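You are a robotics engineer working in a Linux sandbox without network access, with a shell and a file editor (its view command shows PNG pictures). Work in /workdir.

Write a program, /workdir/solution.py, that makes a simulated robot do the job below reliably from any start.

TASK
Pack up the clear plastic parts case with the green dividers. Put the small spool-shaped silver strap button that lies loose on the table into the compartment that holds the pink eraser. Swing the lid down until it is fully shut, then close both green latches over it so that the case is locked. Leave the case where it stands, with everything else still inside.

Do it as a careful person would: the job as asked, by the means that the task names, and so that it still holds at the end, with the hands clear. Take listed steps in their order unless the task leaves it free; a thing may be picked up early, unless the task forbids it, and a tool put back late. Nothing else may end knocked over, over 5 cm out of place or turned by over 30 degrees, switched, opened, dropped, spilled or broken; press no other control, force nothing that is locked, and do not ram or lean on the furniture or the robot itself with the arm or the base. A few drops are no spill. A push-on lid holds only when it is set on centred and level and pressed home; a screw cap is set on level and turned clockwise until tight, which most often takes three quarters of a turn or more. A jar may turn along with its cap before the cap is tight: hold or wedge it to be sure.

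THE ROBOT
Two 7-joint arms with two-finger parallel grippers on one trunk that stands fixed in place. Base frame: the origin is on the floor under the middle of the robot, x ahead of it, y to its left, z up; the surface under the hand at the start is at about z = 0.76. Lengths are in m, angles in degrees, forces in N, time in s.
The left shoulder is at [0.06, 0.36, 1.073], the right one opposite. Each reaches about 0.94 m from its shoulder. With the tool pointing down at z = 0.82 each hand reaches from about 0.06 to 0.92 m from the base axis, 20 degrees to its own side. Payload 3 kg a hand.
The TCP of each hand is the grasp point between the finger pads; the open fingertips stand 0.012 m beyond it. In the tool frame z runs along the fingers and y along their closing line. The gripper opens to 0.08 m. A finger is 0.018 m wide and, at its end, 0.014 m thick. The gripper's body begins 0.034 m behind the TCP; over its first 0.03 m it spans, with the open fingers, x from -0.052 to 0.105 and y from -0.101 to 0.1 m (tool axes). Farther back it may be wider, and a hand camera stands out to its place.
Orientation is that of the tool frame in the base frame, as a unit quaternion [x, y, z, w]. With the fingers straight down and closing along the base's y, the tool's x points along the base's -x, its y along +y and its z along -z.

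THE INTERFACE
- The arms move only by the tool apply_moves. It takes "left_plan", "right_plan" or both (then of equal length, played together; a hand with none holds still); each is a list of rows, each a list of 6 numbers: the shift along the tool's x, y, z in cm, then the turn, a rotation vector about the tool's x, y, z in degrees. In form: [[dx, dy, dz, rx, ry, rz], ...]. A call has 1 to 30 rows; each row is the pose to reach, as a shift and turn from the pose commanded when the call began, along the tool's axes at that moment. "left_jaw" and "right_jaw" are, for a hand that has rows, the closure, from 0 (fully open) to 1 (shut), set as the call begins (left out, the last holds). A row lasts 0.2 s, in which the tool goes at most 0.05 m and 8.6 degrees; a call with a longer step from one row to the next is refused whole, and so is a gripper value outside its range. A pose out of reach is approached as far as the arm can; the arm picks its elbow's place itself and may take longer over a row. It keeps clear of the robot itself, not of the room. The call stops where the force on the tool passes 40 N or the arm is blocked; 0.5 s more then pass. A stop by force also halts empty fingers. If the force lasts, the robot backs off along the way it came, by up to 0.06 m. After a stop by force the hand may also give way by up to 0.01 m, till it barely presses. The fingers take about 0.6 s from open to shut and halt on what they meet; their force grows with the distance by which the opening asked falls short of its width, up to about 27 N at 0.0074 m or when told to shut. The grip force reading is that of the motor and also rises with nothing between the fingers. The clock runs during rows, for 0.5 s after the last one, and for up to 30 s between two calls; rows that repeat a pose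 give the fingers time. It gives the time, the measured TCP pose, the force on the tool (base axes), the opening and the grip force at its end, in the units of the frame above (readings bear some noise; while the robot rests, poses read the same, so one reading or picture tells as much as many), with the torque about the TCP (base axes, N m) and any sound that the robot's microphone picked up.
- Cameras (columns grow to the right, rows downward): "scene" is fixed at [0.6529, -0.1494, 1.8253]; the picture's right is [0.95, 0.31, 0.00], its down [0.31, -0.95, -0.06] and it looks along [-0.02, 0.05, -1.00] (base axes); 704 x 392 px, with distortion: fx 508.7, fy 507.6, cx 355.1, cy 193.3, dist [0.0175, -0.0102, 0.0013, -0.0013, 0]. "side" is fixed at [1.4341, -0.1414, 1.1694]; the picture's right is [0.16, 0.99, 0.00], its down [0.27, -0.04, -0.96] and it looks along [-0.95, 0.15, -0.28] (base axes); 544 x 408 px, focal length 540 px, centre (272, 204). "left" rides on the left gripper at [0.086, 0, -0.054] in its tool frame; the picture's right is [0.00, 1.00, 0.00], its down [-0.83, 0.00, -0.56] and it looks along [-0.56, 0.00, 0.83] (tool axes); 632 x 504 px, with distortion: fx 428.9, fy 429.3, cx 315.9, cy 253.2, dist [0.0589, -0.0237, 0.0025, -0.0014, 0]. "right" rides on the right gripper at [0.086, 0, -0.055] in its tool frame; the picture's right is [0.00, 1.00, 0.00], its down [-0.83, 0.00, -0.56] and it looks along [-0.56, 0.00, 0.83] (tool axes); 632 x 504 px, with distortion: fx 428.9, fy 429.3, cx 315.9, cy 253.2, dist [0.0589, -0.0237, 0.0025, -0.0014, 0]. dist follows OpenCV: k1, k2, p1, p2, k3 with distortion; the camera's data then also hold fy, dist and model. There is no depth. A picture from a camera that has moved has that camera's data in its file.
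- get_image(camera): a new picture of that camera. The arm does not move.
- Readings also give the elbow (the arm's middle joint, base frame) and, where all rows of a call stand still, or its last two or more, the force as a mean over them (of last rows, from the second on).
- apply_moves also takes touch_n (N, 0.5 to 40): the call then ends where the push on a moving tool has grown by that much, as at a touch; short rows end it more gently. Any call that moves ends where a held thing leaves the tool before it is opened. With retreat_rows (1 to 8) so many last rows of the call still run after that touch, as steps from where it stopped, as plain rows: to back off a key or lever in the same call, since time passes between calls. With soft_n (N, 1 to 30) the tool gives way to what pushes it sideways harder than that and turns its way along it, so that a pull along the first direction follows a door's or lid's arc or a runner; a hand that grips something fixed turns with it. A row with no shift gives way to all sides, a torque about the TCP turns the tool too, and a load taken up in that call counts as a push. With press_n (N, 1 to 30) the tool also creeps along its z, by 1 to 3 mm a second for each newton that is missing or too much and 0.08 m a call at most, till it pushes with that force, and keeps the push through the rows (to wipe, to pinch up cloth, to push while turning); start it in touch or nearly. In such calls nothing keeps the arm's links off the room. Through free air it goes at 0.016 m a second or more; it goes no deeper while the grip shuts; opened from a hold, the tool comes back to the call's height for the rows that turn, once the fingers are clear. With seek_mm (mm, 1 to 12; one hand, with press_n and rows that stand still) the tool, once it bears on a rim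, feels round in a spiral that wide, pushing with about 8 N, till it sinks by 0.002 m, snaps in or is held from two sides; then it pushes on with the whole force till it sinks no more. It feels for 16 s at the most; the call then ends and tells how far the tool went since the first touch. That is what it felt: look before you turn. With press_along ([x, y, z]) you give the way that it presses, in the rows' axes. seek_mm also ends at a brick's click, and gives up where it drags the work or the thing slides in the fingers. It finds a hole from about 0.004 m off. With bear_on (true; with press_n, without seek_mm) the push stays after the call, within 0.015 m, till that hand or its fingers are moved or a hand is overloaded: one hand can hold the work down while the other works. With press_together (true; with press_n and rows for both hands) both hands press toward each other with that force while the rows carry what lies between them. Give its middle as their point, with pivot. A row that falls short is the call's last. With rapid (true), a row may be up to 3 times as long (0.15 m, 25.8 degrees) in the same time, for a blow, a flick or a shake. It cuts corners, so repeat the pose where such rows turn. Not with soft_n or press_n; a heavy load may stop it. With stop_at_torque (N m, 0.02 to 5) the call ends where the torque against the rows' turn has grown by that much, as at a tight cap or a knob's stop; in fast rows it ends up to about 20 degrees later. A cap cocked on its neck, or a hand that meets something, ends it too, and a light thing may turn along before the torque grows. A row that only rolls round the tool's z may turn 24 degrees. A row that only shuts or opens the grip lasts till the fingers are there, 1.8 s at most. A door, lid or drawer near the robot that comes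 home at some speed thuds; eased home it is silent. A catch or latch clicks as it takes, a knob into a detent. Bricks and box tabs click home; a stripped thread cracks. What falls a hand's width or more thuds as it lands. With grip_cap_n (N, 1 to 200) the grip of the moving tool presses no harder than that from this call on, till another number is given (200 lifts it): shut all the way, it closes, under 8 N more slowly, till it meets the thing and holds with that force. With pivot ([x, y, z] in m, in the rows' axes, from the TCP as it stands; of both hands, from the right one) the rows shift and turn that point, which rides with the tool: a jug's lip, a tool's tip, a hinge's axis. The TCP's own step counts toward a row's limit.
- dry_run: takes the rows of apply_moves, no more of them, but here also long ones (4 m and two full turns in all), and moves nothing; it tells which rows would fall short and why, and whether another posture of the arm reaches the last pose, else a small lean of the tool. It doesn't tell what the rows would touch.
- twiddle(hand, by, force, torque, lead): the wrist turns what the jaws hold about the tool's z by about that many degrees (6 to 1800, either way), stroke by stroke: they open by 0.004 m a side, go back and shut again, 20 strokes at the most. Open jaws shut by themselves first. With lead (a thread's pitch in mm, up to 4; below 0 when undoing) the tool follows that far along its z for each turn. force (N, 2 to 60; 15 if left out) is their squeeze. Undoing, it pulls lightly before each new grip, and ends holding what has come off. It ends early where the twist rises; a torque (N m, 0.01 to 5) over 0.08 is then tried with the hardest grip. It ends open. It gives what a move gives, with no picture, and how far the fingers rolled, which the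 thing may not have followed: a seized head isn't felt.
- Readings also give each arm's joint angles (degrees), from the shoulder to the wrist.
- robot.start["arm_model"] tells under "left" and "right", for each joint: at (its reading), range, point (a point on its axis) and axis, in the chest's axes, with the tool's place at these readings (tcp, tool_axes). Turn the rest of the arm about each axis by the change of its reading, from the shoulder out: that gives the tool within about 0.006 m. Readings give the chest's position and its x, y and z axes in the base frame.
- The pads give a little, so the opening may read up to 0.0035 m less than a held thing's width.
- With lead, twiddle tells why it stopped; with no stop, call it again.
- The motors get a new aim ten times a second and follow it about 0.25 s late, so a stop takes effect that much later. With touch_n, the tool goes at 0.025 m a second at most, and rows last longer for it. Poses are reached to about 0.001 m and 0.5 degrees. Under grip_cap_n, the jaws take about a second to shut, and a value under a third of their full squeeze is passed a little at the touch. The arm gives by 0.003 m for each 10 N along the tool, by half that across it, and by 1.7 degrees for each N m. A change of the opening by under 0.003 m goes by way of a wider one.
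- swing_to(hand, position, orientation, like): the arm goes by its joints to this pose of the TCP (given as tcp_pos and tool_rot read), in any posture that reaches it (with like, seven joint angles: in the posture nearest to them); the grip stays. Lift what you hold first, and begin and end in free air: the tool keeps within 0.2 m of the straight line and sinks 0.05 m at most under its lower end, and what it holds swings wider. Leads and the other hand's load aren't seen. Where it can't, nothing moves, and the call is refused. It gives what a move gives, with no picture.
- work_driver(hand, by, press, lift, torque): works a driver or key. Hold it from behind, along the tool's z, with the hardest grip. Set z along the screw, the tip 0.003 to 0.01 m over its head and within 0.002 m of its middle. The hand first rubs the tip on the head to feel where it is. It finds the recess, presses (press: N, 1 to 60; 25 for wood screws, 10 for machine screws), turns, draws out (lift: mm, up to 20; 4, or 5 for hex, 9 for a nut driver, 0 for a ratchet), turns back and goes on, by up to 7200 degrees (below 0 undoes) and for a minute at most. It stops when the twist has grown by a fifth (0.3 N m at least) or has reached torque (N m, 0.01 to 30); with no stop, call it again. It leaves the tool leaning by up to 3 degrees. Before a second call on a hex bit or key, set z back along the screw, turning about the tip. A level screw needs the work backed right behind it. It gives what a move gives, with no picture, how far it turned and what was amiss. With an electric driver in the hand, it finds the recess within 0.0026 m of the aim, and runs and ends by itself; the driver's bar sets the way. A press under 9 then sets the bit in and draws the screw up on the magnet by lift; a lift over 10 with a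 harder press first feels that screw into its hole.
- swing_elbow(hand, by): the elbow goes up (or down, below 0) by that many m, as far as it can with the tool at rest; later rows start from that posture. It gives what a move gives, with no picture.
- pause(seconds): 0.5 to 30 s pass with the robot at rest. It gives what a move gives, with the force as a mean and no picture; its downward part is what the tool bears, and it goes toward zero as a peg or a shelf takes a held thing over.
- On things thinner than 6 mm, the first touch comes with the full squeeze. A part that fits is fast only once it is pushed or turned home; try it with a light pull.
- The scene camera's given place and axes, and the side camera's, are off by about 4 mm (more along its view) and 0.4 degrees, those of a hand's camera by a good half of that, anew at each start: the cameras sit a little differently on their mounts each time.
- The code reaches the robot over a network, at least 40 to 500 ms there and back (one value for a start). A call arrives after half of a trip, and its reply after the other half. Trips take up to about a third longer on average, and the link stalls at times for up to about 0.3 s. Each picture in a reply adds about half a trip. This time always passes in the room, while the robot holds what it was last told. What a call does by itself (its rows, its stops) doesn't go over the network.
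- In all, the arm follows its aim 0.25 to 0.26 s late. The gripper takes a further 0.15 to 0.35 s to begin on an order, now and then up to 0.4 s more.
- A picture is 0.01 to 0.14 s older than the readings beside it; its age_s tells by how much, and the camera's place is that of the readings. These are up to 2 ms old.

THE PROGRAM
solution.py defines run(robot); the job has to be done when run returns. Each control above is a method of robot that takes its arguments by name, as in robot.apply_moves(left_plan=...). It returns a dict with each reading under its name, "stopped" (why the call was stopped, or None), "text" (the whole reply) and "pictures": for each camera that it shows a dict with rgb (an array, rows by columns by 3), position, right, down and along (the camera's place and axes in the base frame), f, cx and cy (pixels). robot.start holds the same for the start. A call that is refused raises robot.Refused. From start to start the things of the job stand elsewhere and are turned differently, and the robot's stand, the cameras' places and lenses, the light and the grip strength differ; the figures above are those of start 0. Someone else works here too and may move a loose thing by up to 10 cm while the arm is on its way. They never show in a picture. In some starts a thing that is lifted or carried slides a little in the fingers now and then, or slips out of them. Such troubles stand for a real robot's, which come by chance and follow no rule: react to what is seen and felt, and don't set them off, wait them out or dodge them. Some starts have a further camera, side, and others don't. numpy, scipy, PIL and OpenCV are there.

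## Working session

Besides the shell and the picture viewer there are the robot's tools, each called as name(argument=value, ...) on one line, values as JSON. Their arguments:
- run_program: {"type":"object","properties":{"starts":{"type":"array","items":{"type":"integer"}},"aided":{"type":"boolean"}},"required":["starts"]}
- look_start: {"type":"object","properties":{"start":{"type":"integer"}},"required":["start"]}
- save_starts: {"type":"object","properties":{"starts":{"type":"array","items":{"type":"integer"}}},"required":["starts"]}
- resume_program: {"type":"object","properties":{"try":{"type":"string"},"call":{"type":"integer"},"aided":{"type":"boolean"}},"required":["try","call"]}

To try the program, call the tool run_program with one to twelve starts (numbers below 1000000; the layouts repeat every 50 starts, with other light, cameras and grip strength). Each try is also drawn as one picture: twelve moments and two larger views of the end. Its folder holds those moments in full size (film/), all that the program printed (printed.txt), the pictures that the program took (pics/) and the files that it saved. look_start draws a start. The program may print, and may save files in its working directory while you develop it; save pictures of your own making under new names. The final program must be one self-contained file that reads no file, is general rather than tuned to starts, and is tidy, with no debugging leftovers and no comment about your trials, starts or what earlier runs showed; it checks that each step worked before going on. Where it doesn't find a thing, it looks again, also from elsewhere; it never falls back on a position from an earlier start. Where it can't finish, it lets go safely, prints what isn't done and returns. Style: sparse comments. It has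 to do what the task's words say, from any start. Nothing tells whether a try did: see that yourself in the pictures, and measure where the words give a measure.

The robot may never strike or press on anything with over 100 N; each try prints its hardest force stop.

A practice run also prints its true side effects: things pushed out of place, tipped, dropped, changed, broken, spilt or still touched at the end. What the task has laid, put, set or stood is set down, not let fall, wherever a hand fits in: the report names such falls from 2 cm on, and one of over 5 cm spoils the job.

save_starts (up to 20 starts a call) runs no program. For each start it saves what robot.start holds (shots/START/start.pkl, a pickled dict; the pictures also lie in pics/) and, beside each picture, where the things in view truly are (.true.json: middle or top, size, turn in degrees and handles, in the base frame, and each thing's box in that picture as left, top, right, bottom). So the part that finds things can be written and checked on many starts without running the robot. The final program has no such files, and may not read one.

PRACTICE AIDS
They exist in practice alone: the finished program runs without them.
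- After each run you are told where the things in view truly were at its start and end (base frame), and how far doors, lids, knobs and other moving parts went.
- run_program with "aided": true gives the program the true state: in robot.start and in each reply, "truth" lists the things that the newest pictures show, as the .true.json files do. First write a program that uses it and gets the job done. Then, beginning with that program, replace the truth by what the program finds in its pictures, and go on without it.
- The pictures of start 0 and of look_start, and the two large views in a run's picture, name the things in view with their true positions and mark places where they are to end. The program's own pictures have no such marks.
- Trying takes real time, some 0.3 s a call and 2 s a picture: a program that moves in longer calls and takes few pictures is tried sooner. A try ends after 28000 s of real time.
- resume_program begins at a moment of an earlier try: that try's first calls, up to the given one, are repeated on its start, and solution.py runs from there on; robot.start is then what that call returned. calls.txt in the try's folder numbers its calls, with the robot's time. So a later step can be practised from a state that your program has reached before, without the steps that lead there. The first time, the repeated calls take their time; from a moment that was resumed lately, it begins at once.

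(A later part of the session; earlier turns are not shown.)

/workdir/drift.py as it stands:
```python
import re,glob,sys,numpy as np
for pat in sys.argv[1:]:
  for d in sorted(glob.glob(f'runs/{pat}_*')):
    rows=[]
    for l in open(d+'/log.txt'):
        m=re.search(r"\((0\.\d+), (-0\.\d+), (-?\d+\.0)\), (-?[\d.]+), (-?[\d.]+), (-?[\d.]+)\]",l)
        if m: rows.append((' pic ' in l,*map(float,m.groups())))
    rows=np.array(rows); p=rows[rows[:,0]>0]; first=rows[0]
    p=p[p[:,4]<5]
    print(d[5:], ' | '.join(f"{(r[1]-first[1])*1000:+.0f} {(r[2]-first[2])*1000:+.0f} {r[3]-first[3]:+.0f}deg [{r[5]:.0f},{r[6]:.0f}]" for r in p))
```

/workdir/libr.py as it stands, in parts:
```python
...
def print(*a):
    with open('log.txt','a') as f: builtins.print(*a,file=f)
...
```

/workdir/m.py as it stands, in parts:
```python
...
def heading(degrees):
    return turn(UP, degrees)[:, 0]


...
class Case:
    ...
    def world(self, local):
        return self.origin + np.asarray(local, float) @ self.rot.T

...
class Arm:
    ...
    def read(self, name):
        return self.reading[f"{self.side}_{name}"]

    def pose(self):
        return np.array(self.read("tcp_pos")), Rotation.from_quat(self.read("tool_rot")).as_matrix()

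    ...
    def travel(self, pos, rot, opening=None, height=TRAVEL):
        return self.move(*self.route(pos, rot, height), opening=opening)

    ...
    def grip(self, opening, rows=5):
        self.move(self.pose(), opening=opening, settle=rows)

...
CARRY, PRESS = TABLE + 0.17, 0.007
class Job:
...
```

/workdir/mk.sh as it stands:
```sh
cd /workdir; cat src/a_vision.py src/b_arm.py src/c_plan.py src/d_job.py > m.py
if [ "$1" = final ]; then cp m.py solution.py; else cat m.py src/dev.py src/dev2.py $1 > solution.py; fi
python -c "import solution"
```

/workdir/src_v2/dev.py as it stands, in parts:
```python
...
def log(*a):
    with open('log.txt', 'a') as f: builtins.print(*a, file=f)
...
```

```bash
cd /workdir && cat src/dev.py src/dev2.py src/x_grip.py; cat rep.py; python rep.py 025 | head -80; python drift.py 025
```

```text
import builtins, pickle, time
np.set_printoptions(precision=4, suppress=True, linewidth=200)
def log(*a):
    with open('log.txt', 'a') as f: builtins.print(*a, file=f)
def tr(r):
    out = []
    for t in r.get('truth', []):
        if t['name'] in ('parts case lid', 'green latch'): out.append(t.get('now'))
        elif t['name'] in ('parts case', 'strap button'): out.append((*t['centre'][:3 if t['name'][0] == 's' else 2], t['yaw']))
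    return out or ''
class Spy:
    def __init__(s, r): s.r, s.start, s.Refused, s.n, s.k = r, r.start, r.Refused, 0, 0
    def __getattr__(s, name): return getattr(s.r, name)
    def apply_moves(s, **kw):
        r = s.r.apply_moves(**kw); s.k += 1; h = 'left' if 'left_plan' in kw else 'right'
        extra = [l[:150] for l in r['text'].split('\n') if not l.startswith(('left_', 'right_', 'chest', 'clock', 'left joints', 'right joints'))]
        R = Rotation.from_quat(r[h + '_tool_rot']).as_matrix()
        log(f"#{s.k} {h[0]} t={r['clock']} n={len(kw[h + '_plan'])} p={r[h + '_tcp_pos']} z={np.round(R[:2, 2], 2)} q7={r[h + '_joint angles'][6]} F={r[h + '_ft_force']} op={r[h + '_opening']} g={r[h + '_grip_force']}", *extra, tr(r))
        return r
    def dry_run(s, **kw):
        r = s.r.dry_run(**kw); s.k += 1; log(f'#{s.k} dry', r['text'][:300].replace('\n', ' | ')); return r
    def get_image(s, camera):
        r = s.r.get_image(camera=camera); s.k += 1
        p = dict(r['pictures'][camera], truth=r.get('truth'))
        if camera in ('left', 'right'): p['clear_rows'] = FINGER_ROW
        pickle.dump(p, open(f'p{s.n:02d}.pkl', 'wb')); log(f'#{s.k} pic p{s.n:02d} {camera}', tr(r)); s.n += 1
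        return r
def watch(name, show):
    f = globals()[name]
    def g(*a, **k):
        t0 = time.process_time(); r = f(*a, **k); log(f'  {name} {time.process_time() - t0:.1f}s', show(r)); return r
    globals()[name] = g
watch('fit_case', lambda r: (r[0].origin[:2], round(r[0].yaw, 2), np.round(r[0].latches, 1), round(float(r[1]), 2), np.round(r[2] * 1000, 1)))
watch('spool_candidates', lambda r: [(round(a, 2), b[:2], y) for a, b, y in r[:4]])
watch('cheapest', lambda r: (len(r), r and (r[0][0], r[0][1][:, 2], r[0][1][:, 0], r[0][2])))
_bs = best_spool
def best_spool(pics, *a):
    r = _bs(pics, *a)
    if len(pics) == 1: log('  near', round(r[0], 2), r[1], r[2])
    return r
_run = run
def run(robot):
    log('truth', tr(robot.start)); _run(Spy(robot))

def run(robot):
    arm = Arm(robot, 'left'); Arm(robot, 'right').park()
    def button(r):
        t = [t for t in r['truth'] if t['name'] == 'strap button']
        return (np.array(t[0]['centre'][:3]), t[0]['yaw']) if t else None
    home = np.array([0.66, 0.19, 0.7677])
    place, yaw = button(robot.start)
    for skew, pitch, roll in [(0,0,0),(20,0,0),(30,0,0),(40,0,0),(50,0,0),(60,0,0),(70,0,0),(0,-40,0),(30,-35,0),(45,-35,0),(60,-35,0),(90,-35,0),
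                              (0,-20,9),(0,-20,12),(0,-20,15),(90,-20,9),(90,-20,12),(90,-20,15),(25,-25,9),(-25,-25,9),(45,-25,9),(-45,-25,9),(65,-25,9),(-65,-25,9)]:
        ty = (yaw + 90 + skew) % 180
        opts = [upright(t) @ turn(Y_AXIS, p) @ turn(X_AXIS, r) for t in (ty, ty + 180) for p in (pitch, -pitch) for r in (roll, -roll)]
        s = np.radians(skew); opening = round(0.023 * abs(np.cos(s)) + 0.015 * abs(np.sin(s)) + 0.010, 3)
        opts = [r for r in opts if arm.reaches(place, r) and (HAND @ r.T + over(place, r, opening))[:, 2].min() > TABLE + 0.008]
        rot = min(opts, key=lambda r: (HAND @ r.T)[:, 1].max() + 0.01 * abs(arm.wrist_roll(place, r)[0]) / 100)
        if (HAND @ rot.T + place)[:, 1].max() > 0.32: log('skip', skew); continue
        pos = over(place, rot, opening); back = -rot[:, 2]
        arm.travel(pos + 0.06 * back, rot, opening=opening, height=CARRY); arm.move((pos + 0.012 * back, rot), step=0.025)
        ok = arm.move((pos - 0.002 * back, rot), step=0.003, touch_n=3); p0 = arm.pose()[0]; b0 = button(arm.reading)
        arm.grip(0); o1 = arm.read('opening')
        arm.move((pos + 0.02 * UP, rot), step=0.02); b = button(arm.reading); p, r = arm.pose()
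        log(f'skew {skew} pitch {pitch} roll {roll}: touch {not ok} dz {np.round((p0 - pos) @ rot * 1000, 1)} op {o1} {arm.read("opening")} in tool', b and np.round((b[0] - p) @ r * 1000, 1),
            'rel yaw', b and round((np.degrees(np.arctan2(-r[0, 1], r[1, 1])) + 90 - b[1] + 90) % 180 - 90), 'pushed', b0 and np.round((b0[0] - place) * 1000))
        if 0.008 < arm.read('opening'):
            pos = over(home, rot, opening); arm.move((pos + 0.012 * UP, rot), step=0.02); arm.move((pos - 0.004 * UP, rot), step=0.003, touch_n=3)
        arm.grip(opening); arm.move((pos + 0.06 * back, rot), step=0.02); arm.reading = robot.pause(seconds=2)
        b = button(arm.reading)
        if not b: log('lost'); break
        place, yaw = b; log('      now', place, yaw)
import sys,glob,re
for d in sorted(glob.glob(f'/workdir/runs/{sys.argv[1]}_*')):
    L=open(d+'/log.txt').read().split('\n')
    print('==',d.split('/')[-1], L[0][:110], '|', open(d+'/printed.txt').read()[:300].strip() if glob.glob(d+'/printed.txt') else '')
    for l in L:
        l=l.replace('array','').replace('np.float64','')
        if l.startswith(('  spool_cand','  cheapest','  near')): print(l[:150])
        elif 'dry' in l[:10] and 'every row' not in l: print(l[:110])
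        elif re.search('stopped in|leant|out of reach|heard',l) and not re.search('changed by as much|heard: click',l): print(l[:330])
        elif l.startswith('  fit_case') and len(sys.argv)>2: print(l[:130])
== 025_start216 truth [(0.528, 0.262, 0.767, 163.0), (0.66, -0.216, 176.0), 100.0, 80.0, 80.0] | 
  near 0.08 [ 0.6231 -0.0934  0.7675] 45
  near 0.07 [ 0.7312 -0.1102  0.7675] 120
  near 0.08 [ 0.8127 -0.1025  0.7675] 75
  near 0.18 [ 0.96   -0.0892  0.7675] 15
  near 0.13 [ 0.5045 -0.0327  0.7675] 15
  near 0.19 [ 0.5687 -0.06    0.7675] 30
  near 0.08 [ 0.5755 -0.0369  0.7675] 0
  near 0.21 [ 0.5748 -0.0635  0.7675] 75
  near 0.11 [ 0.6635 -0.0362  0.7675] 165
  near 0.1 [ 0.6558 -0.0383  0.7675] 60
  near 0.1 [ 0.692  -0.0586  0.7675] 75
  near 0.1 [ 0.6934 -0.0586  0.7675] 75
  near 0.08 [ 0.8024 -0.0348  0.7675] 165
  near 0.08 [ 0.7982 -0.0306  0.7675] 75
  near 0.16 [ 0.8582 -0.0537  0.7675] 90
  near 0.17 [ 0.847  -0.0439  0.7675] 30
  near 0.15 [ 0.8692 -0.0292  0.7675] 30
  near 0.15 [ 0.9245 -0.0908  0.7675] 75
  near 0.12 [ 0.96   -0.0684  0.7675] 135
  near 0.17 [ 0.9593 -0.088   0.7675] 0
  near 0.17 [0.3341 0.0035 0.7675] 165
  near 0.13 [0.4466 0.0294 0.7675] 90
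  near 0.21 [ 0.4074 -0.0007  0.7675] 165
  near 0.13 [0.4842 0.0308 0.7675] 0
  near 0.13 [ 0.5031 -0.0294  0.7675] 45
  near 0.05 [0.5687 0.0175 0.7675] 165
  near 0.14 [ 0.526  -0.0308  0.7675] 15
  near 0.14 [0.5888 0.0042 0.7675] 0
  near 0.1 [0.5853 0.0077 0.7675] 0
  near 0.07 [0.6859 0.021  0.7675] 60
  near 0.09 [0.6908 0.0301 0.7675] 75
  near 0.12 [ 0.7508 -0.0035  0.7675] 0
  near 0.11 [ 0.7473 -0.0014  0.7675] 0
  near 0.13 [0.7702 0.0308 0.7675] 0
  near 0.13 [ 0.7562 -0.0021  0.7675] 0
  near 0.22 [ 0.8687 -0.0287  0.7675] 15
  near 0.16 [ 0.8568 -0.0224  0.7675] 30
  near 0.16 [ 0.8692 -0.0294  0.7675] 30
  near 0.08 [0.8797 0.0308 0.7675] 60
  near 0.11 [ 0.9775 -0.0175  0.7675] 0
  near 0.12 [ 0.9754 -0.014   0.7675] 15
  near 0.16 [0.3446 0.0355 0.7675] 75
  near 0.05 [0.3747 0.0677 0.7675] 30
  near 0.12 [0.4466 0.0292 0.7675] 90
  near 0.15 [0.4095 0.0495 0.7675] 0
  near 0.13 [0.4842 0.0586 0.7675] 0
  near 0.09 [0.4856 0.0691 0.7675] 15
  near 0.07 [0.561  0.0901 0.7675] 60
  near 0.06 [0.526  0.0593 0.7675] 75
  near 0.1 [0.5783 0.0908 0.7675] 150
  near 0.09 [0.6042 0.0908 0.7675] 60
  near 0.14 [0.6663 0.0565 0.7675] 0
  near 0.11 [0.6509 0.053  0.7675] 0
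  near 0.11 [0.7396 0.0901 0.7675] 75
  near 0.12 [0.7445 0.0901 0.7675] 75
  near 0.15 [0.7646 0.0908 0.7675] 105
  near 0.15 [0.7646 0.0908 0.7675] 120
  near 0.11 [0.8519 0.0439 0.7675] 90
  near 0.12 [0.8638 0.0404 0.7675] 75
  near 0.11 [0.872  0.0355 0.7675] 75
  near 0.11 [0.8706 0.0362 0.7675] 75
  near 0.1 [0.9502 0.0908 0.7675] 90
  near 0.08 [0.9453 0.0313 0.7675] 75
  near 0.18 [0.3586 0.1046 0.7675] 15
  near 0.14 [0.3698 0.1256 0.7675] 165
  near 0.06 [0.4396 0.092  0.7675] 60
  near 0.13 [0.392  0.1508 0.7675] 45
  near 0.12 [0.5031 0.1438 0.7675] 150
  near 0.11 [0.5045 0.1466 0.7675] 75
  near 0.13 [0.5708 0.0976 0.7675] 0
  near 0.1 [0.5666 0.0997 0.7675] 0
  near 0.14 [0.5692 0.099  0.7675] 0
  near 0.14 [0.5895 0.1004 0.7675] 0
  near 0.13 [0.6649 0.1235 0.7675] 0
  near 0.12 [0.6621 0.1375 0.7675] 0
  near 0.13 [0.741  0.0997 0.7675] 105
  near 0.12 [0.7466 0.0969 0.7675] 30
  near 0.17 [0.7667 0.1025 0.7675] 105
  near 0.16 [0.7604 0.099  0.7675] 150
025_start216 -1 +0 +0deg [80,80] | +3 +7 +1deg [-0,80] | +5 +9 +3deg [-0,-0]
025_start219 -3 +0 +0deg [80,80] | +0 +3 +0deg [-0,80] | +2 +3 +1deg [-0,-0]
025_start220 +0 +0 +0deg [80,80] | +1 -1 +0deg [-0,80] | +3 +2 +0deg [-0,-0]
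025_start221 -1 +0 +0deg [80,80] | +0 -1 +0deg [-0,80] | +1 +3 +0deg [-0,-0]
025_start230 -2 +1 +0deg [80,80] | +0 +4 +1deg [-0,80] | +2 +5 +1deg [-0,-0]
025_start233 +1 +1 +0deg [80,80] | +3 +3 +1deg [-0,80] | +2 +2 +1deg [-0,-0]
025_start236 +0 +0 +0deg [80,80] | +4 +5 +1deg [-0,80] | +6 +8 +1deg [-0,-0]
025_start242 +0 +0 +0deg [80,80] | +3 +2 +0deg [-0,80] | +4 +3 +0deg [-0,-0]
025_start245 +0 +0 +0deg [80,80] | +4 +4 +1deg [-0,80] | +7 +8 +2deg [-0,-0]
025_start249 +0 +0 +0deg [80,80] | +3 +5 +0deg [-0,80] | +5 +9 +1deg [-0,-0]Traceback (most recent call last):
  File "/workdir/rep.py", line 7, in <module>
    if l.startswith(('  spool_cand','  cheapest','  near')): print(l[:150])
                                                             ~~~~~^^^^^^^^^
BrokenPipeError: [Errno 32] Broken pipe
```

```bash
cd /workdir && sed -i "s/if len(pics) == 1: log('  near'/if len(pics) == 1 and a[1] != 0.031: log('  near'/" src/dev2.py && python - <<'E'
import glob,re
for d in sorted(glob.glob('/workdir/runs/025_*')):
    L=open(d+'/log.txt').read().split('\n')
    print('==',d.split('/')[-1], L[0][:60])
    seen=False
    for l in L:
        l=l.replace('array','').replace('np.float64','')
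        if l.startswith('  spool_cand'): seen=True; print(l[:150])
        elif l.startswith('  near') and seen: print(l[:100])
        elif 'dry' in l[:10] and 'every row' not in l: print(l[:110])
        elif re.search('stopped in|leant|out of reach|heard',l) and not re.search('changed by as much|heard: click',l): print(l[:330])
E
```

```text
== 025_start216 truth [(0.528, 0.262, 0.767, 163.0), (0.66, -0.216, 176.0), 
  spool_candidates 18.9s [(0.53, ([0.5274, 0.2617]), 165), (0.29, ([0.5365, 0.2589]), 345), (0.17, ([0.3649, 0.1648]), 190), (0.16, ([ 0.868, -0.028])
  near 0.48 [0.5274 0.2589 0.7675] 160
  near 0.52 [ 0.6036 -0.212   0.7715] 340
== 025_start219 truth [(0.531, 0.244, 0.767, 28.0), (0.66, -0.216, 176.0), 1
  spool_candidates 18.2s [(0.43, ([0.5295, 0.2456]), 30), (0.43, ([0.5295, 0.2456]), 30), (0.19, ([0.4856, 0.4576]), 105), (0.16, ([0.3635, 0.1655]), 
  near 0.45 [0.5288 0.2442 0.7675] 30
  near 0.5 [ 0.6022 -0.2076  0.7715] 190
== 025_start220 truth [(0.526, 0.254, 0.767, 75.0), (0.66, -0.216, 176.0), 1
  spool_candidates 18.2s [(0.46, ([0.5253, 0.2547]), 75), (0.16, ([ 0.8666, -0.0273]), 15), (0.14, ([0.3624, 0.1683]), 0), (0.14, ([0.9327, 0.2092]), 
  near 0.43 [0.5253 0.2533 0.7675] 70
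  near 0.43 [ 0.5934 -0.2075  0.7715] 270
== 025_start221 truth [(0.725, 0.227, 0.768, 153.0), (0.66, -0.216, 176.0), 
  spool_candidates 18.5s [(0.4, ([0.7242, 0.2267]), 150), (0.4, ([0.7242, 0.2267]), 150), (0.15, ([0.3635, 0.1647]), 185), (0.15, ([0.6934, 0.3852]), 
  near 0.47 [0.7256 0.226  0.7675] 150
  near 0.42 [ 0.6004 -0.2061  0.7715] 350
== 025_start230 truth [(0.525, 0.277, 0.767, -13.0), (0.66, -0.216, 176.0), 
  spool_candidates 17.1s [(0.56, ([0.5239, 0.2769]), 345), (0.31, ([0.5344, 0.2741]), 165), (0.16, ([ 0.8666, -0.0273]), 15), (0.16, ([0.692 , 0.3852]
  near 0.5 [0.5274 0.2769 0.7675] 350
  near 0.51 [ 0.5991 -0.2168  0.7715] 340
== 025_start233 truth [(0.508, 0.276, 0.767, -119.0), (0.66, -0.216, 176.0),
  spool_candidates 16.6s [(0.47, ([0.5066, 0.2755]), 240), (0.47, ([0.5066, 0.2755]), 240), (0.28, ([0.5017, 0.2659]), 60), (0.28, ([0.5017, 0.2659]),
  near 0.49 [0.5073 0.2755 0.7675] 240
  near 0.47 [ 0.5955 -0.2164  0.7715] 270
== 025_start236 truth [(0.837, 0.212, 0.767, -54.0), (0.66, -0.216, 176.0), 
  spool_candidates 17.9s [(0.47, ([0.8358, 0.212 ]), 305), (0.45, ([0.8358, 0.212 ]), 310), (0.45, ([0.8358, 0.2115]), 310), (0.45, ([0.8358, 0.2115])
  near 0.47 [0.8358 0.2099 0.7675] 310
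  near 0.42 [ 0.6023 -0.2087  0.7715] 170
== 025_start242 truth [(0.826, 0.172, 0.767, 8.0), (0.61, -0.266, 176.0), 10
  spool_candidates 17.1s [(0.4, ([0.8239, 0.1723]), 10), (0.39, ([0.8232, 0.1723]), 5), (0.13, ([0.7137, 0.0446]), 310), (0.13, ([0.4074, 0.2846]), 28
  near 0.43 [0.8225 0.1695 0.7675] 10
  near 0.45 [ 0.5524 -0.2564  0.7715] 170
== 025_start245 truth [(0.805, 0.23, 0.768, 0.0), (0.66, -0.216, 176.0), 100
  spool_candidates 17.4s [(0.44, ([0.8052, 0.2302]), 0), (0.44, ([0.8052, 0.2302]), 0), (0.24, ([0.8162, 0.2302]), 180), (0.24, ([0.8162, 0.2302]), 18
  near 0.5 [0.8038 0.2295 0.7675] 0
  near 0.5 [ 0.6038 -0.2073  0.7715] 160
== 025_start249 truth [(0.613, 0.174, 0.768, 168.0), (0.61, -0.266, 176.0), 
  spool_candidates 19.3s [(0.39, ([0.6119, 0.173 ]), 165), (0.39, ([0.6119, 0.173 ]), 165), (0.14, ([0.9495, 0.2017]), 180), (0.13, ([0.3755, 0.3928])
  near 0.46 [0.614  0.173  0.7675] 170
  near 0.46 [ 0.5516 -0.2571  0.7715] 340
```

```bash
cd /workdir; ls runs/025_start216 runs/025_start216/film | head -70
```

```text
runs/025_start216:
calls.txt
film
film.png
log.txt
p00.pkl
p01.pkl
p02.pkl
p03.pkl
p04.pkl
p05.pkl
p06.pkl
p07.pkl
p08.pkl
p09.pkl
p10.pkl
p11.pkl
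p12.pkl
p13.pkl
p14.pkl
p15.pkl
p16.pkl
p17.pkl
p18.pkl
p19.pkl
p20.pkl
pics
printed.txt
solution.py

runs/025_start216/film:
00_0s.png
01_12s.png
02_28s.png
03_45s.png
04_77s.png
05_98s.png
06_112s.png
07_126s.png
08_145s.png
09_173s.png
10_193s.png
11_208s.png
```

```bash
cd /workdir && sh mk.sh
```

```text
(no output)
```

run_program(starts=[310,323,334,347])

```text
start 310: the program ran to its end; ended at 235 s after 95 calls; force stops 0; side effects: none; picture: runs/026_start310/film.png
truly, at the start (base frame, m): strap button middle [0.514, 0.18, 0.768], turned -62.0 degrees; parts case middle [0.61, -0.266, 0.777], turned 176.0 degrees; parts case lid middle [0.605, -0.349, 0.857], turned to 100.0 degrees (shut 0.0, open 115.0); green latch middle [0.694, -0.181, 0.776], turned to 80.0 degrees (shut 0.0, open 80.0); green latch middle [0.531, -0.171, 0.776], turned to 80.0 degrees (shut 0.0, open 80.0); spray cap middle [0.476, -0.1, 0.876], turned -180.0 degrees; spray button middle [0.476, -0.1, 0.877], slid to -0.0 (shut 0.0, open 0.004); high e string tuning key middle [0.495, -0.371, 0.828], turned to -0.0 degrees (shut 0.0, open 360.0); b string tuning key middle [0.459, -0.368, 0.82], turned to -0.0 degrees (shut 0.0, open 360.0); clip-on tuner middle [0.382, -0.415, 0.825], turned 176.0 degrees; g string tuning key middle [0.422, -0.366, 0.811], turned to -0.0 degrees (shut 0.0, open 360.0); polish spray bottle middle [0.476, -0.1, 0.812], turned -180.0 degrees; low e string tuning key middle [0.488, -0.481, 0.828], turned to 0.0 degrees (shut 0.0, open 360.0); a string tuning key middle [0.451, -0.479, 0.82], turned to 0.0 degrees (shut 0.0, open 360.0); d string tuning key middle [0.414, -0.476, 0.811], turned to 0.0 degrees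 (shut 0.0, open 360.0); bridge pin middle [0.581, 0.133, 0.765], turned -124.0 degrees
truly, at the end (base frame, m): strap button middle [0.55, -0.26, 0.771], turned -94.0 degrees; parts case middle [0.615, -0.261, 0.777], turned 177.0 degrees; parts case lid middle [0.615, -0.261, 0.801], turned to -0.0 degrees (shut 0.0, open 115.0); green latch middle [0.697, -0.201, 0.793], turned to -0.0 degrees (shut 0.0, open 80.0); green latch middle [0.534, -0.192, 0.793], turned to -0.0 degrees (shut 0.0, open 80.0); tuner power key middle [0.379, -0.399, 0.843], slid to -0.0 (shut 0.0, open 0.002); spare neck tuning key middle [0.433, 0.391, 0.843], turned to -0.0 degrees (shut 0.0, open 360.0); clip-on tuner middle [0.382, -0.415, 0.825], turned 176.0 degrees; spare neck tuning key middle [0.398, 0.379, 0.837], turned to -0.0 degrees (shut 0.0, open 360.0); spare neck tuning key middle [0.362, 0.366, 0.831], turned to -0.0 degrees (shut 0.0, open 360.0); high e string tuning key middle [0.495, -0.371, 0.828], turned to -0.0 degrees (shut 0.0, open 360.0); low e string tuning key middle [0.488, -0.481, 0.828], turned to 0.0 degrees (shut 0.0, open 360.0); b string tuning key middle [0.459, -0.368, 0.82], turned to -0.0 degrees (shut 0.0, open 360.0); a string tuning key middle [0.451, -0.479, 0.82], turned to 0.0 degrees (shut 0.0, open 360.0); spare neck tuning key middle [0.469, 0.291, 0.843], turned to 0.0 degrees (shut 0.0, open 360.0); g string tuning key middle [0.422, -0.366, 0.811], turned to -0.0 degrees (shut 0.0, open 360.0)
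truly, parts that move: parts case lid turns from 0 (shut) to 115 (open) degrees: 100 at the start, -0 to 100 on the way, -0 at the end; green latch turns from 0 (shut) to 80 (open) degrees: 80 at the start, 80 to 80 on the way, 80 at the end; green latch turns from 0 (shut) to 80 (open) degrees: 80 at the start, 80 to 80 on the way, 80 at the end; spray button slides from 0 (shut) to 4 (open) mm: -0 at the start, -0 to -0 on the way, -0 at the end; high e string tuning key turns from 0 (shut) to 360 (open) degrees: -0 at the start, -0 to -0 on the way, -0 at the end; b string tuning key turns from 0 (shut) to 360 (open) degrees: -0 at the start, -0 to -0 on the way, -0 at the end; g string tuning key turns from 0 (shut) to 360 (open) degrees: -0 at the start, -0 to -0 on the way, -0 at the end; low e string tuning key turns from 0 (shut) to 360 (open) degrees: 0 at the start, 0 to 0 on the way, 0 at the end

start 323: the program ran to its end; ended at 226 s after 97 calls; force stops 0; side effects: none; picture: runs/026_start323/film.png
truly, at the start (base frame, m): strap button middle [0.767, 0.172, 0.768], turned 160.0 degrees; parts case middle [0.66, -0.266, 0.777], turned 176.0 degrees; parts case lid middle [0.655, -0.349, 0.857], turned to 100.0 degrees (shut 0.0, open 115.0); green latch middle [0.744, -0.181, 0.776], turned to 80.0 degrees (shut 0.0, open 80.0); green latch middle [0.581, -0.171, 0.776], turned to 80.0 degrees (shut 0.0, open 80.0); tuner power key middle [0.429, -0.399, 0.843], slid to -0.0 (shut 0.0, open 0.002); clip-on tuner middle [0.432, -0.415, 0.825], turned 176.0 degrees; g string tuning key middle [0.471, -0.366, 0.811], turned to -0.0 degrees (shut 0.0, open 360.0); b string tuning key middle [0.508, -0.369, 0.82], turned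 to -0.0 degrees (shut 0.0, open 360.0); high e string tuning key middle [0.545, -0.371, 0.828], turned to -0.0 degrees (shut 0.0, open 360.0); d string tuning key middle [0.464, -0.477, 0.811], turned to 0.0 degrees (shut 0.0, open 360.0); a string tuning key middle [0.501, -0.479, 0.82], turned to 0.0 degrees (shut 0.0, open 360.0); low e string tuning key middle [0.538, -0.482, 0.828], turned to 0.0 degrees (shut 0.0, open 360.0); spray cap middle [0.526, -0.101, 0.876], turned 180.0 degrees; spray button middle [0.526, -0.101, 0.877], slid to -0.0 (shut 0.0, open 0.004); spare neck tuning key middle [0.483, 0.391, 0.843], turned to -0.0 degrees (shut 0.0, open 360.0)
truly, at the end (base frame, m): strap button middle [0.603, -0.262, 0.771], turned -2.0 degrees; parts case middle [0.663, -0.266, 0.777], turned 176.0 degrees; parts case lid middle [0.663, -0.265, 0.801], turned to -0.0 degrees (shut 0.0, open 115.0); green latch middle [0.746, -0.206, 0.793], turned to -0.0 degrees (shut 0.0, open 80.0); green latch middle [0.583, -0.195, 0.793], turned to -0.0 degrees (shut 0.0, open 80.0); tuner power key middle [0.429, -0.399, 0.843], slid to -0.0 (shut 0.0, open 0.002); clip-on tuner middle [0.432, -0.415, 0.825], turned 176.0 degrees; a string tuning key middle [0.501, -0.479, 0.82], turned to 0.0 degrees (shut 0.0, open 360.0); d string tuning key middle [0.464, -0.477, 0.811], turned to 0.0 degrees (shut 0.0, open 360.0); b string tuning key middle [0.508, -0.369, 0.82], turned to -0.0 degrees (shut 0.0, open 360.0); g string tuning key middle [0.471, -0.366, 0.811], turned to -0.0 degrees (shut 0.0, open 360.0); low e string tuning key middle [0.538, -0.482, 0.828], turned to 0.0 degrees (shut 0.0, open 360.0); high e string tuning key middle [0.545, -0.371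, 0.828], turned to -0.0 degrees (shut 0.0, open 360.0); spare neck tuning key middle [0.519, 0.291, 0.843], turned to 0.0 degrees (shut 0.0, open 360.0); spare neck tuning key middle [0.484, 0.278, 0.837], turned to 0.0 degrees (shut 0.0, open 360.0); spare neck tuning key middle [0.449, 0.265, 0.831], turned to 0.0 degrees (shut 0.0, open 360.0)
truly, parts that move: parts case lid turns from 0 (shut) to 115 (open) degrees: 100 at the start, -0 to 100 on the way, -0 at the end; green latch turns from 0 (shut) to 80 (open) degrees: 80 at the start, 80 to 80 on the way, 80 at the end; green latch turns from 0 (shut) to 80 (open) degrees: 80 at the start, 80 to 80 on the way, 80 at the end; tuner power key slides from 0 (shut) to 2 (open) mm: -0 at the start, -0 to -0 on the way, -0 at the end; g string tuning key turns from 0 (shut) to 360 (open) degrees: -0 at the start, -0 to -0 on the way, -0 at the end; b string tuning key turns from 0 (shut) to 360 (open) degrees: -0 at the start, -0 to -0 on the way, -0 at the end; high e string tuning key turns from 0 (shut) to 360 (open) degrees: -0 at the start, -0 to -0 on the way, -0 at the end; d string tuning key turns from 0 (shut) to 360 (open) degrees: 0 at the start, 0 to 0 on the way, 0 at the end

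start 334: the program ran to its end; ended at 216 s after 96 calls; force stops 0; side effects: none; picture: runs/026_start334/film.png
truly, at the start (base frame, m): strap button middle [0.741, 0.167, 0.767], turned -98.0 degrees; parts case middle [0.71, -0.266, 0.777], turned 176.0 degrees; parts case lid middle [0.705, -0.349, 0.857], turned to 100.0 degrees (shut 0.0, open 115.0); green latch middle [0.794, -0.181, 0.776], turned to 80.0 degrees (shut 0.0, open 80.0); green latch middle [0.631, -0.171, 0.776], turned to 80.0 degrees (shut 0.0, open 80.0); tuner power key middle [0.479, -0.399, 0.843], slid to -0.0 (shut 0.0, open 0.002); clip-on tuner middle [0.482, -0.415, 0.825], turned 176.0 degrees; high e string tuning key middle [0.595, -0.371, 0.828], turned to -0.0 degrees (shut 0.0, open 360.0); b string tuning key middle [0.559, -0.368, 0.82], turned to -0.0 degrees (shut 0.0, open 360.0); g string tuning key middle [0.522, -0.366, 0.811], turned to -0.0 degrees (shut 0.0, open 360.0); low e string tuning key middle [0.588, -0.481, 0.828], turned to 0.0 degrees (shut 0.0, open 360.0); a string tuning key middle [0.551, -0.479, 0.82], turned to 0.0 degrees (shut 0.0, open 360.0); d string tuning key middle [0.514, -0.476, 0.811], turned to 0.0 degrees (shut 0.0, open 360.0); bridge pin middle [0.681, 0.133, 0.765], turned -124.0 degrees; bridge pin middle [0.674, 0.15, 0.765], turned -130.0 degrees; bridge pin middle [0.66, 0.159, 0.765], turned -144.0 degrees
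truly, at the end (base frame, m): strap button middle [0.652, -0.266, 0.771], turned -100.0 degrees; parts case middle [0.711, -0.266, 0.777], turned 176.0 degrees; parts case lid middle [0.711, -0.265, 0.801], turned to -0.0 degrees (shut 0.0, open 115.0); green latch middle [0.793, -0.206, 0.793], turned to -0.0 degrees (shut 0.0, open 80.0); green latch middle [0.63, -0.196, 0.793], turned to -0.0 degrees (shut 0.0, open 80.0); tuner power key middle [0.479, -0.399, 0.843], slid to -0.0 (shut 0.0, open 0.002); clip-on tuner middle [0.482, -0.415, 0.825], turned 176.0 degrees; spare neck tuning key middle [0.498, 0.379, 0.837], turned to -0.0 degrees (shut 0.0, open 360.0); spare neck tuning key middle [0.462, 0.366, 0.831], turned to -0.0 degrees (shut 0.0, open 360.0); spare neck tuning key middle [0.533, 0.391, 0.843], turned to -0.0 degrees (shut 0.0, open 360.0); d string tuning key middle [0.514, -0.476, 0.811], turned to 0.0 degrees (shut 0.0, open 360.0); g string tuning key middle [0.522, -0.366, 0.811], turned to -0.0 degrees (shut 0.0, open 360.0); a string tuning key middle [0.551, -0.479, 0.82], turned to 0.0 degrees (shut 0.0, open 360.0); b string tuning key middle [0.559, -0.368, 0.82], turned to -0.0 degrees (shut 0.0, open 360.0); spare neck tuning key middle [0.534, 0.278, 0.837], turned to 0.0 degrees (shut 0.0, open 360.0); spare neck tuning key middle [0.499, 0.265, 0.831], turned to 0.0 degrees (shut 0.0, open 360.0)
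truly, parts that move: parts case lid turns from 0 (shut) to 115 (open) degrees: 100 at the start, -0 to 100 on the way, -0 at the end; green latch turns from 0 (shut) to 80 (open) degrees: 80 at the start, -0 to 80 on the way, -0 at the end; green latch turns from 0 (shut) to 80 (open) degrees: 80 at the start, 57.8 to 80 on the way, 57.8 at the end; tuner power key slides from 0 (shut) to 2 (open) mm: -0 at the start, -0 to -0 on the way, -0 at the end; high e string tuning key turns from 0 (shut) to 360 (open) degrees: -0 at the start, -0 to -0 on the way, -0 at the end; b string tuning key turns from 0 (shut) to 360 (open) degrees: -0 at the start, -0 to -0 on the way, -0 at the end; g string tuning key turns from 0 (shut) to 360 (open) degrees: -0 at the start, -0 to -0 on the way, -0 at the end; low e string tuning key turns from 0 (shut) to 360 (open) degrees: 0 at the start, 0 to 0 on the way, 0 at the end

start 347: the program ran to its end; ended at 216 s after 98 calls; force stops 0; side effects: none; picture: runs/026_start347/film.png
truly, at the start (base frame, m): strap button middle [0.573, 0.25, 0.767], turned -112.0 degrees; parts case middle [0.71, -0.216, 0.777], turned 176.0 degrees; parts case lid middle [0.705, -0.299, 0.857], turned to 100.0 degrees (shut 0.0, open 115.0); green latch middle [0.794, -0.131, 0.776], turned to 80.0 degrees (shut 0.0, open 80.0); green latch middle [0.631, -0.121, 0.776], turned to 80.0 degrees (shut 0.0, open 80.0); tuner power key middle [0.479, -0.349, 0.843], slid to -0.0 (shut 0.0, open 0.002); clip-on tuner middle [0.482, -0.365, 0.825], turned 176.0 degrees; g string tuning key middle [0.521, -0.316, 0.811], turned to -0.0 degrees (shut 0.0, open 360.0); b string tuning key middle [0.558, -0.319, 0.82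], turned to -0.0 degrees (shut 0.0, open 360.0); high e string tuning key middle [0.595, -0.321, 0.828], turned to -0.0 degrees (shut 0.0, open 360.0); d string tuning key middle [0.514, -0.427, 0.811], turned to 0.0 degrees (shut 0.0, open 360.0); a string tuning key middle [0.551, -0.429, 0.82], turned to 0.0 degrees (shut 0.0, open 360.0); low e string tuning key middle [0.588, -0.432, 0.828], turned to 0.0 degrees (shut 0.0, open 360.0); spray cap middle [0.576, -0.051, 0.876], turned 180.0 degrees; spray button middle [0.576, -0.051, 0.877], slid to -0.0 (shut 0.0, open 0.004); spare neck tuning key middle [0.569, 0.341, 0.843], turned to 0.0 degrees (shut 0.0, open 360.0)
truly, at the end (base frame, m): strap button middle [0.647, -0.207, 0.771], turned 85.0 degrees; parts case middle [0.714, -0.214, 0.777], turned 176.0 degrees; parts case lid middle [0.714, -0.213, 0.801], turned to -0.0 degrees (shut 0.0, open 115.0); green latch middle [0.796, -0.154, 0.793], turned to -0.0 degrees (shut 0.0, open 80.0); green latch middle [0.633, -0.144, 0.793], turned to -0.0 degrees (shut 0.0, open 80.0); spare neck tuning key middle [0.463, 0.416, 0.831], turned to -0.0 degrees (shut 0.0, open 360.0); tuner power key middle [0.479, -0.349, 0.843], slid to -0.0 (shut 0.0, open 0.002); spare neck tuning key middle [0.498, 0.428, 0.837], turned to -0.0 degrees (shut 0.0, open 360.0); clip-on tuner middle [0.482, -0.365, 0.825], turned 176.0 degrees; spare neck tuning key middle [0.533, 0.441, 0.843], turned to -0.0 degrees (shut 0.0, open 360.0); spare neck tuning key middle [0.499, 0.315, 0.831], turned to 0.0 degrees (shut 0.0, open 360.0); spare neck tuning key middle [0.534, 0.328, 0.837], turned to 0.0 degrees (shut 0.0, open 360.0); d string tuning key middle [0.514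, -0.427, 0.811], turned to 0.0 degrees (shut 0.0, open 360.0); spare neck tuning key middle [0.569, 0.341, 0.843], turned to 0.0 degrees (shut 0.0, open 360.0); a string tuning key middle [0.551, -0.429, 0.82], turned to 0.0 degrees (shut 0.0, open 360.0); low e string tuning key middle [0.588, -0.432, 0.828], turned to 0.0 degrees (shut 0.0, open 360.0)
truly, parts that move: parts case lid turns from 0 (shut) to 115 (open) degrees: 100 at the start, -0 to 100 on the way, -0 at the end; green latch turns from 0 (shut) to 80 (open) degrees: 80 at the start, 66.4 to 80 on the way, 66.4 at the end; green latch turns from 0 (shut) to 80 (open) degrees: 80 at the start, 80 to 80 on the way, 80 at the end; tuner power key slides from 0 (shut) to 2 (open) mm: -0 at the start, -0 to -0 on the way, -0 at the end; g string tuning key turns from 0 (shut) to 360 (open) degrees: -0 at the start, -0 to -0 on the way, -0 at the end; b string tuning key turns from 0 (shut) to 360 (open) degrees: -0 at the start, -0 to -0 on the way, -0 at the end; high e string tuning key turns from 0 (shut) to 360 (open) degrees: -0 at the start, -0 to -0 on the way, -0 at the end; d string tuning key turns from 0 (shut) to 360 (open) degrees: 0 at the start, 0 to 0 on the way, 0 at the end
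```

View /workdir/runs/026_start334/film.png

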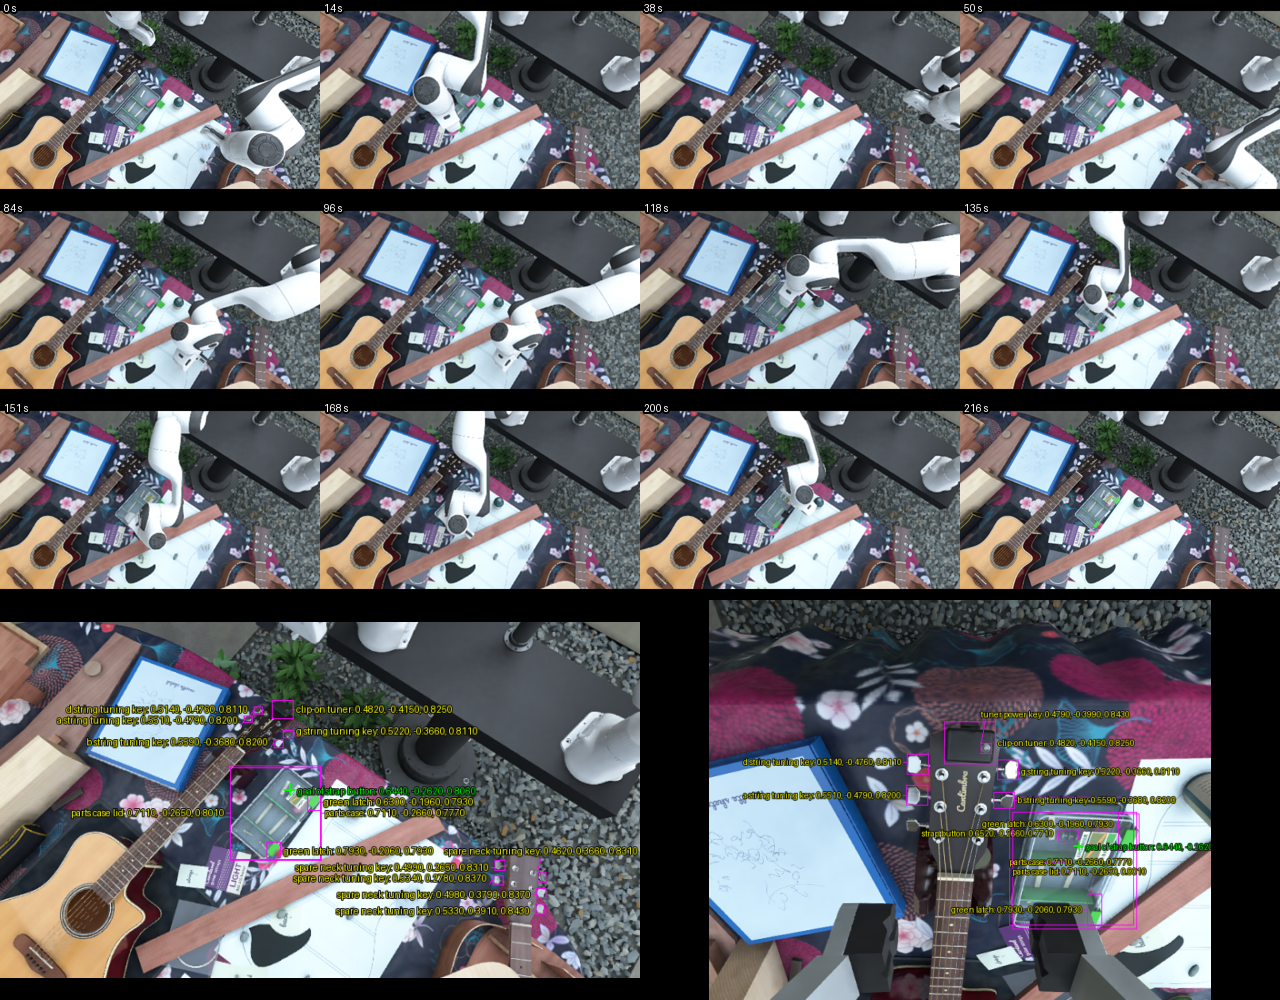

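```bash
cd /workdir && cat > src/x_fault.py <<'E'

_run2 = run
def run(robot):
    seed = int(abs(robot.start['pictures']['scene']['rgb'][::9, ::9].astype(int).sum()))
    rng = np.random.default_rng(seed)
    state = dict(find=0, carry=0)
    _find, _carry, _align = Job.find_button, Job.carry_to_case, Job.align_left_camera
    def find(self, hint, missed):
        score, place, yaw = _find(self, hint, missed)
        state['find'] += 1
        if state['find'] == 1 and 'stale' in FAULTS:
            for _ in range(100):
                p = place + heading(rng.uniform(0, 360)) * rng.uniform(0.03, 0.1)
                if 0.45 < p[0] < 0.86 and 0.1 < p[1] < 0.27: break
            log('  FAULT stale button', place, '->', p); place = p
        log('  found', round(score, 2), place, yaw)
        return score, place, yaw
    def carry(self, arm):
        state['carry'] += 1
        if state['carry'] == 1 and 'drop' in FAULTS:
            p, r = arm.pose(); f = rng.uniform(0.0, 0.9)
            goal = self.case.world((np.mean(self.span), 0, 0))
            q = p + f * (goal - p); q[2] = CARRY
            arm.travel(q, r, height=CARRY); arm.grip(0.04); log('  FAULT drop at', q); arm.grip(0)
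            self.taken_from = None
            return False
        if 'case' in FAULTS and not state.get('case'):
            state['case'] = 1
            d = heading(rng.uniform(0, 360)) * rng.uniform(0.02, 0.07)
            self.case = Case(*(self.case.origin + d)[:2], self.case.yaw + rng.uniform(-10, 10)); log('  FAULT stale case', d)
        return _carry(self, arm)
    Job.find_button, Job.carry_to_case = find, carry
    _run2(robot)
FAULTS = ('stale', 'drop', 'case')
E
sh mk.sh src/x_fault.py
cat > fr.py <<'E'
import sys,glob,re
for d in sorted(glob.glob(f'/workdir/runs/{sys.argv[1]}_*')):
    L=open(d+'/log.txt').read().split('\n')
    print('==',d.split('/')[-1], L[0][:60], '|', open(d+'/printed.txt').read()[:300].strip())
    for l in L:
        l=l.replace('array','').replace('np.float64','')
        if l.startswith(('  spool_cand','  near','  FAULT','  found')): print(l[:130])
        elif l.startswith('  cheapest'): print(l[:100])
        elif 'dry' in l[:10] and 'every row' not in l: print(l[:110])
        elif re.search('stopped in|leant|out of reach|heard',l) and not re.search('changed by as much|heard: click',l): print(l[:330])
E
```

```text
(no output)
```

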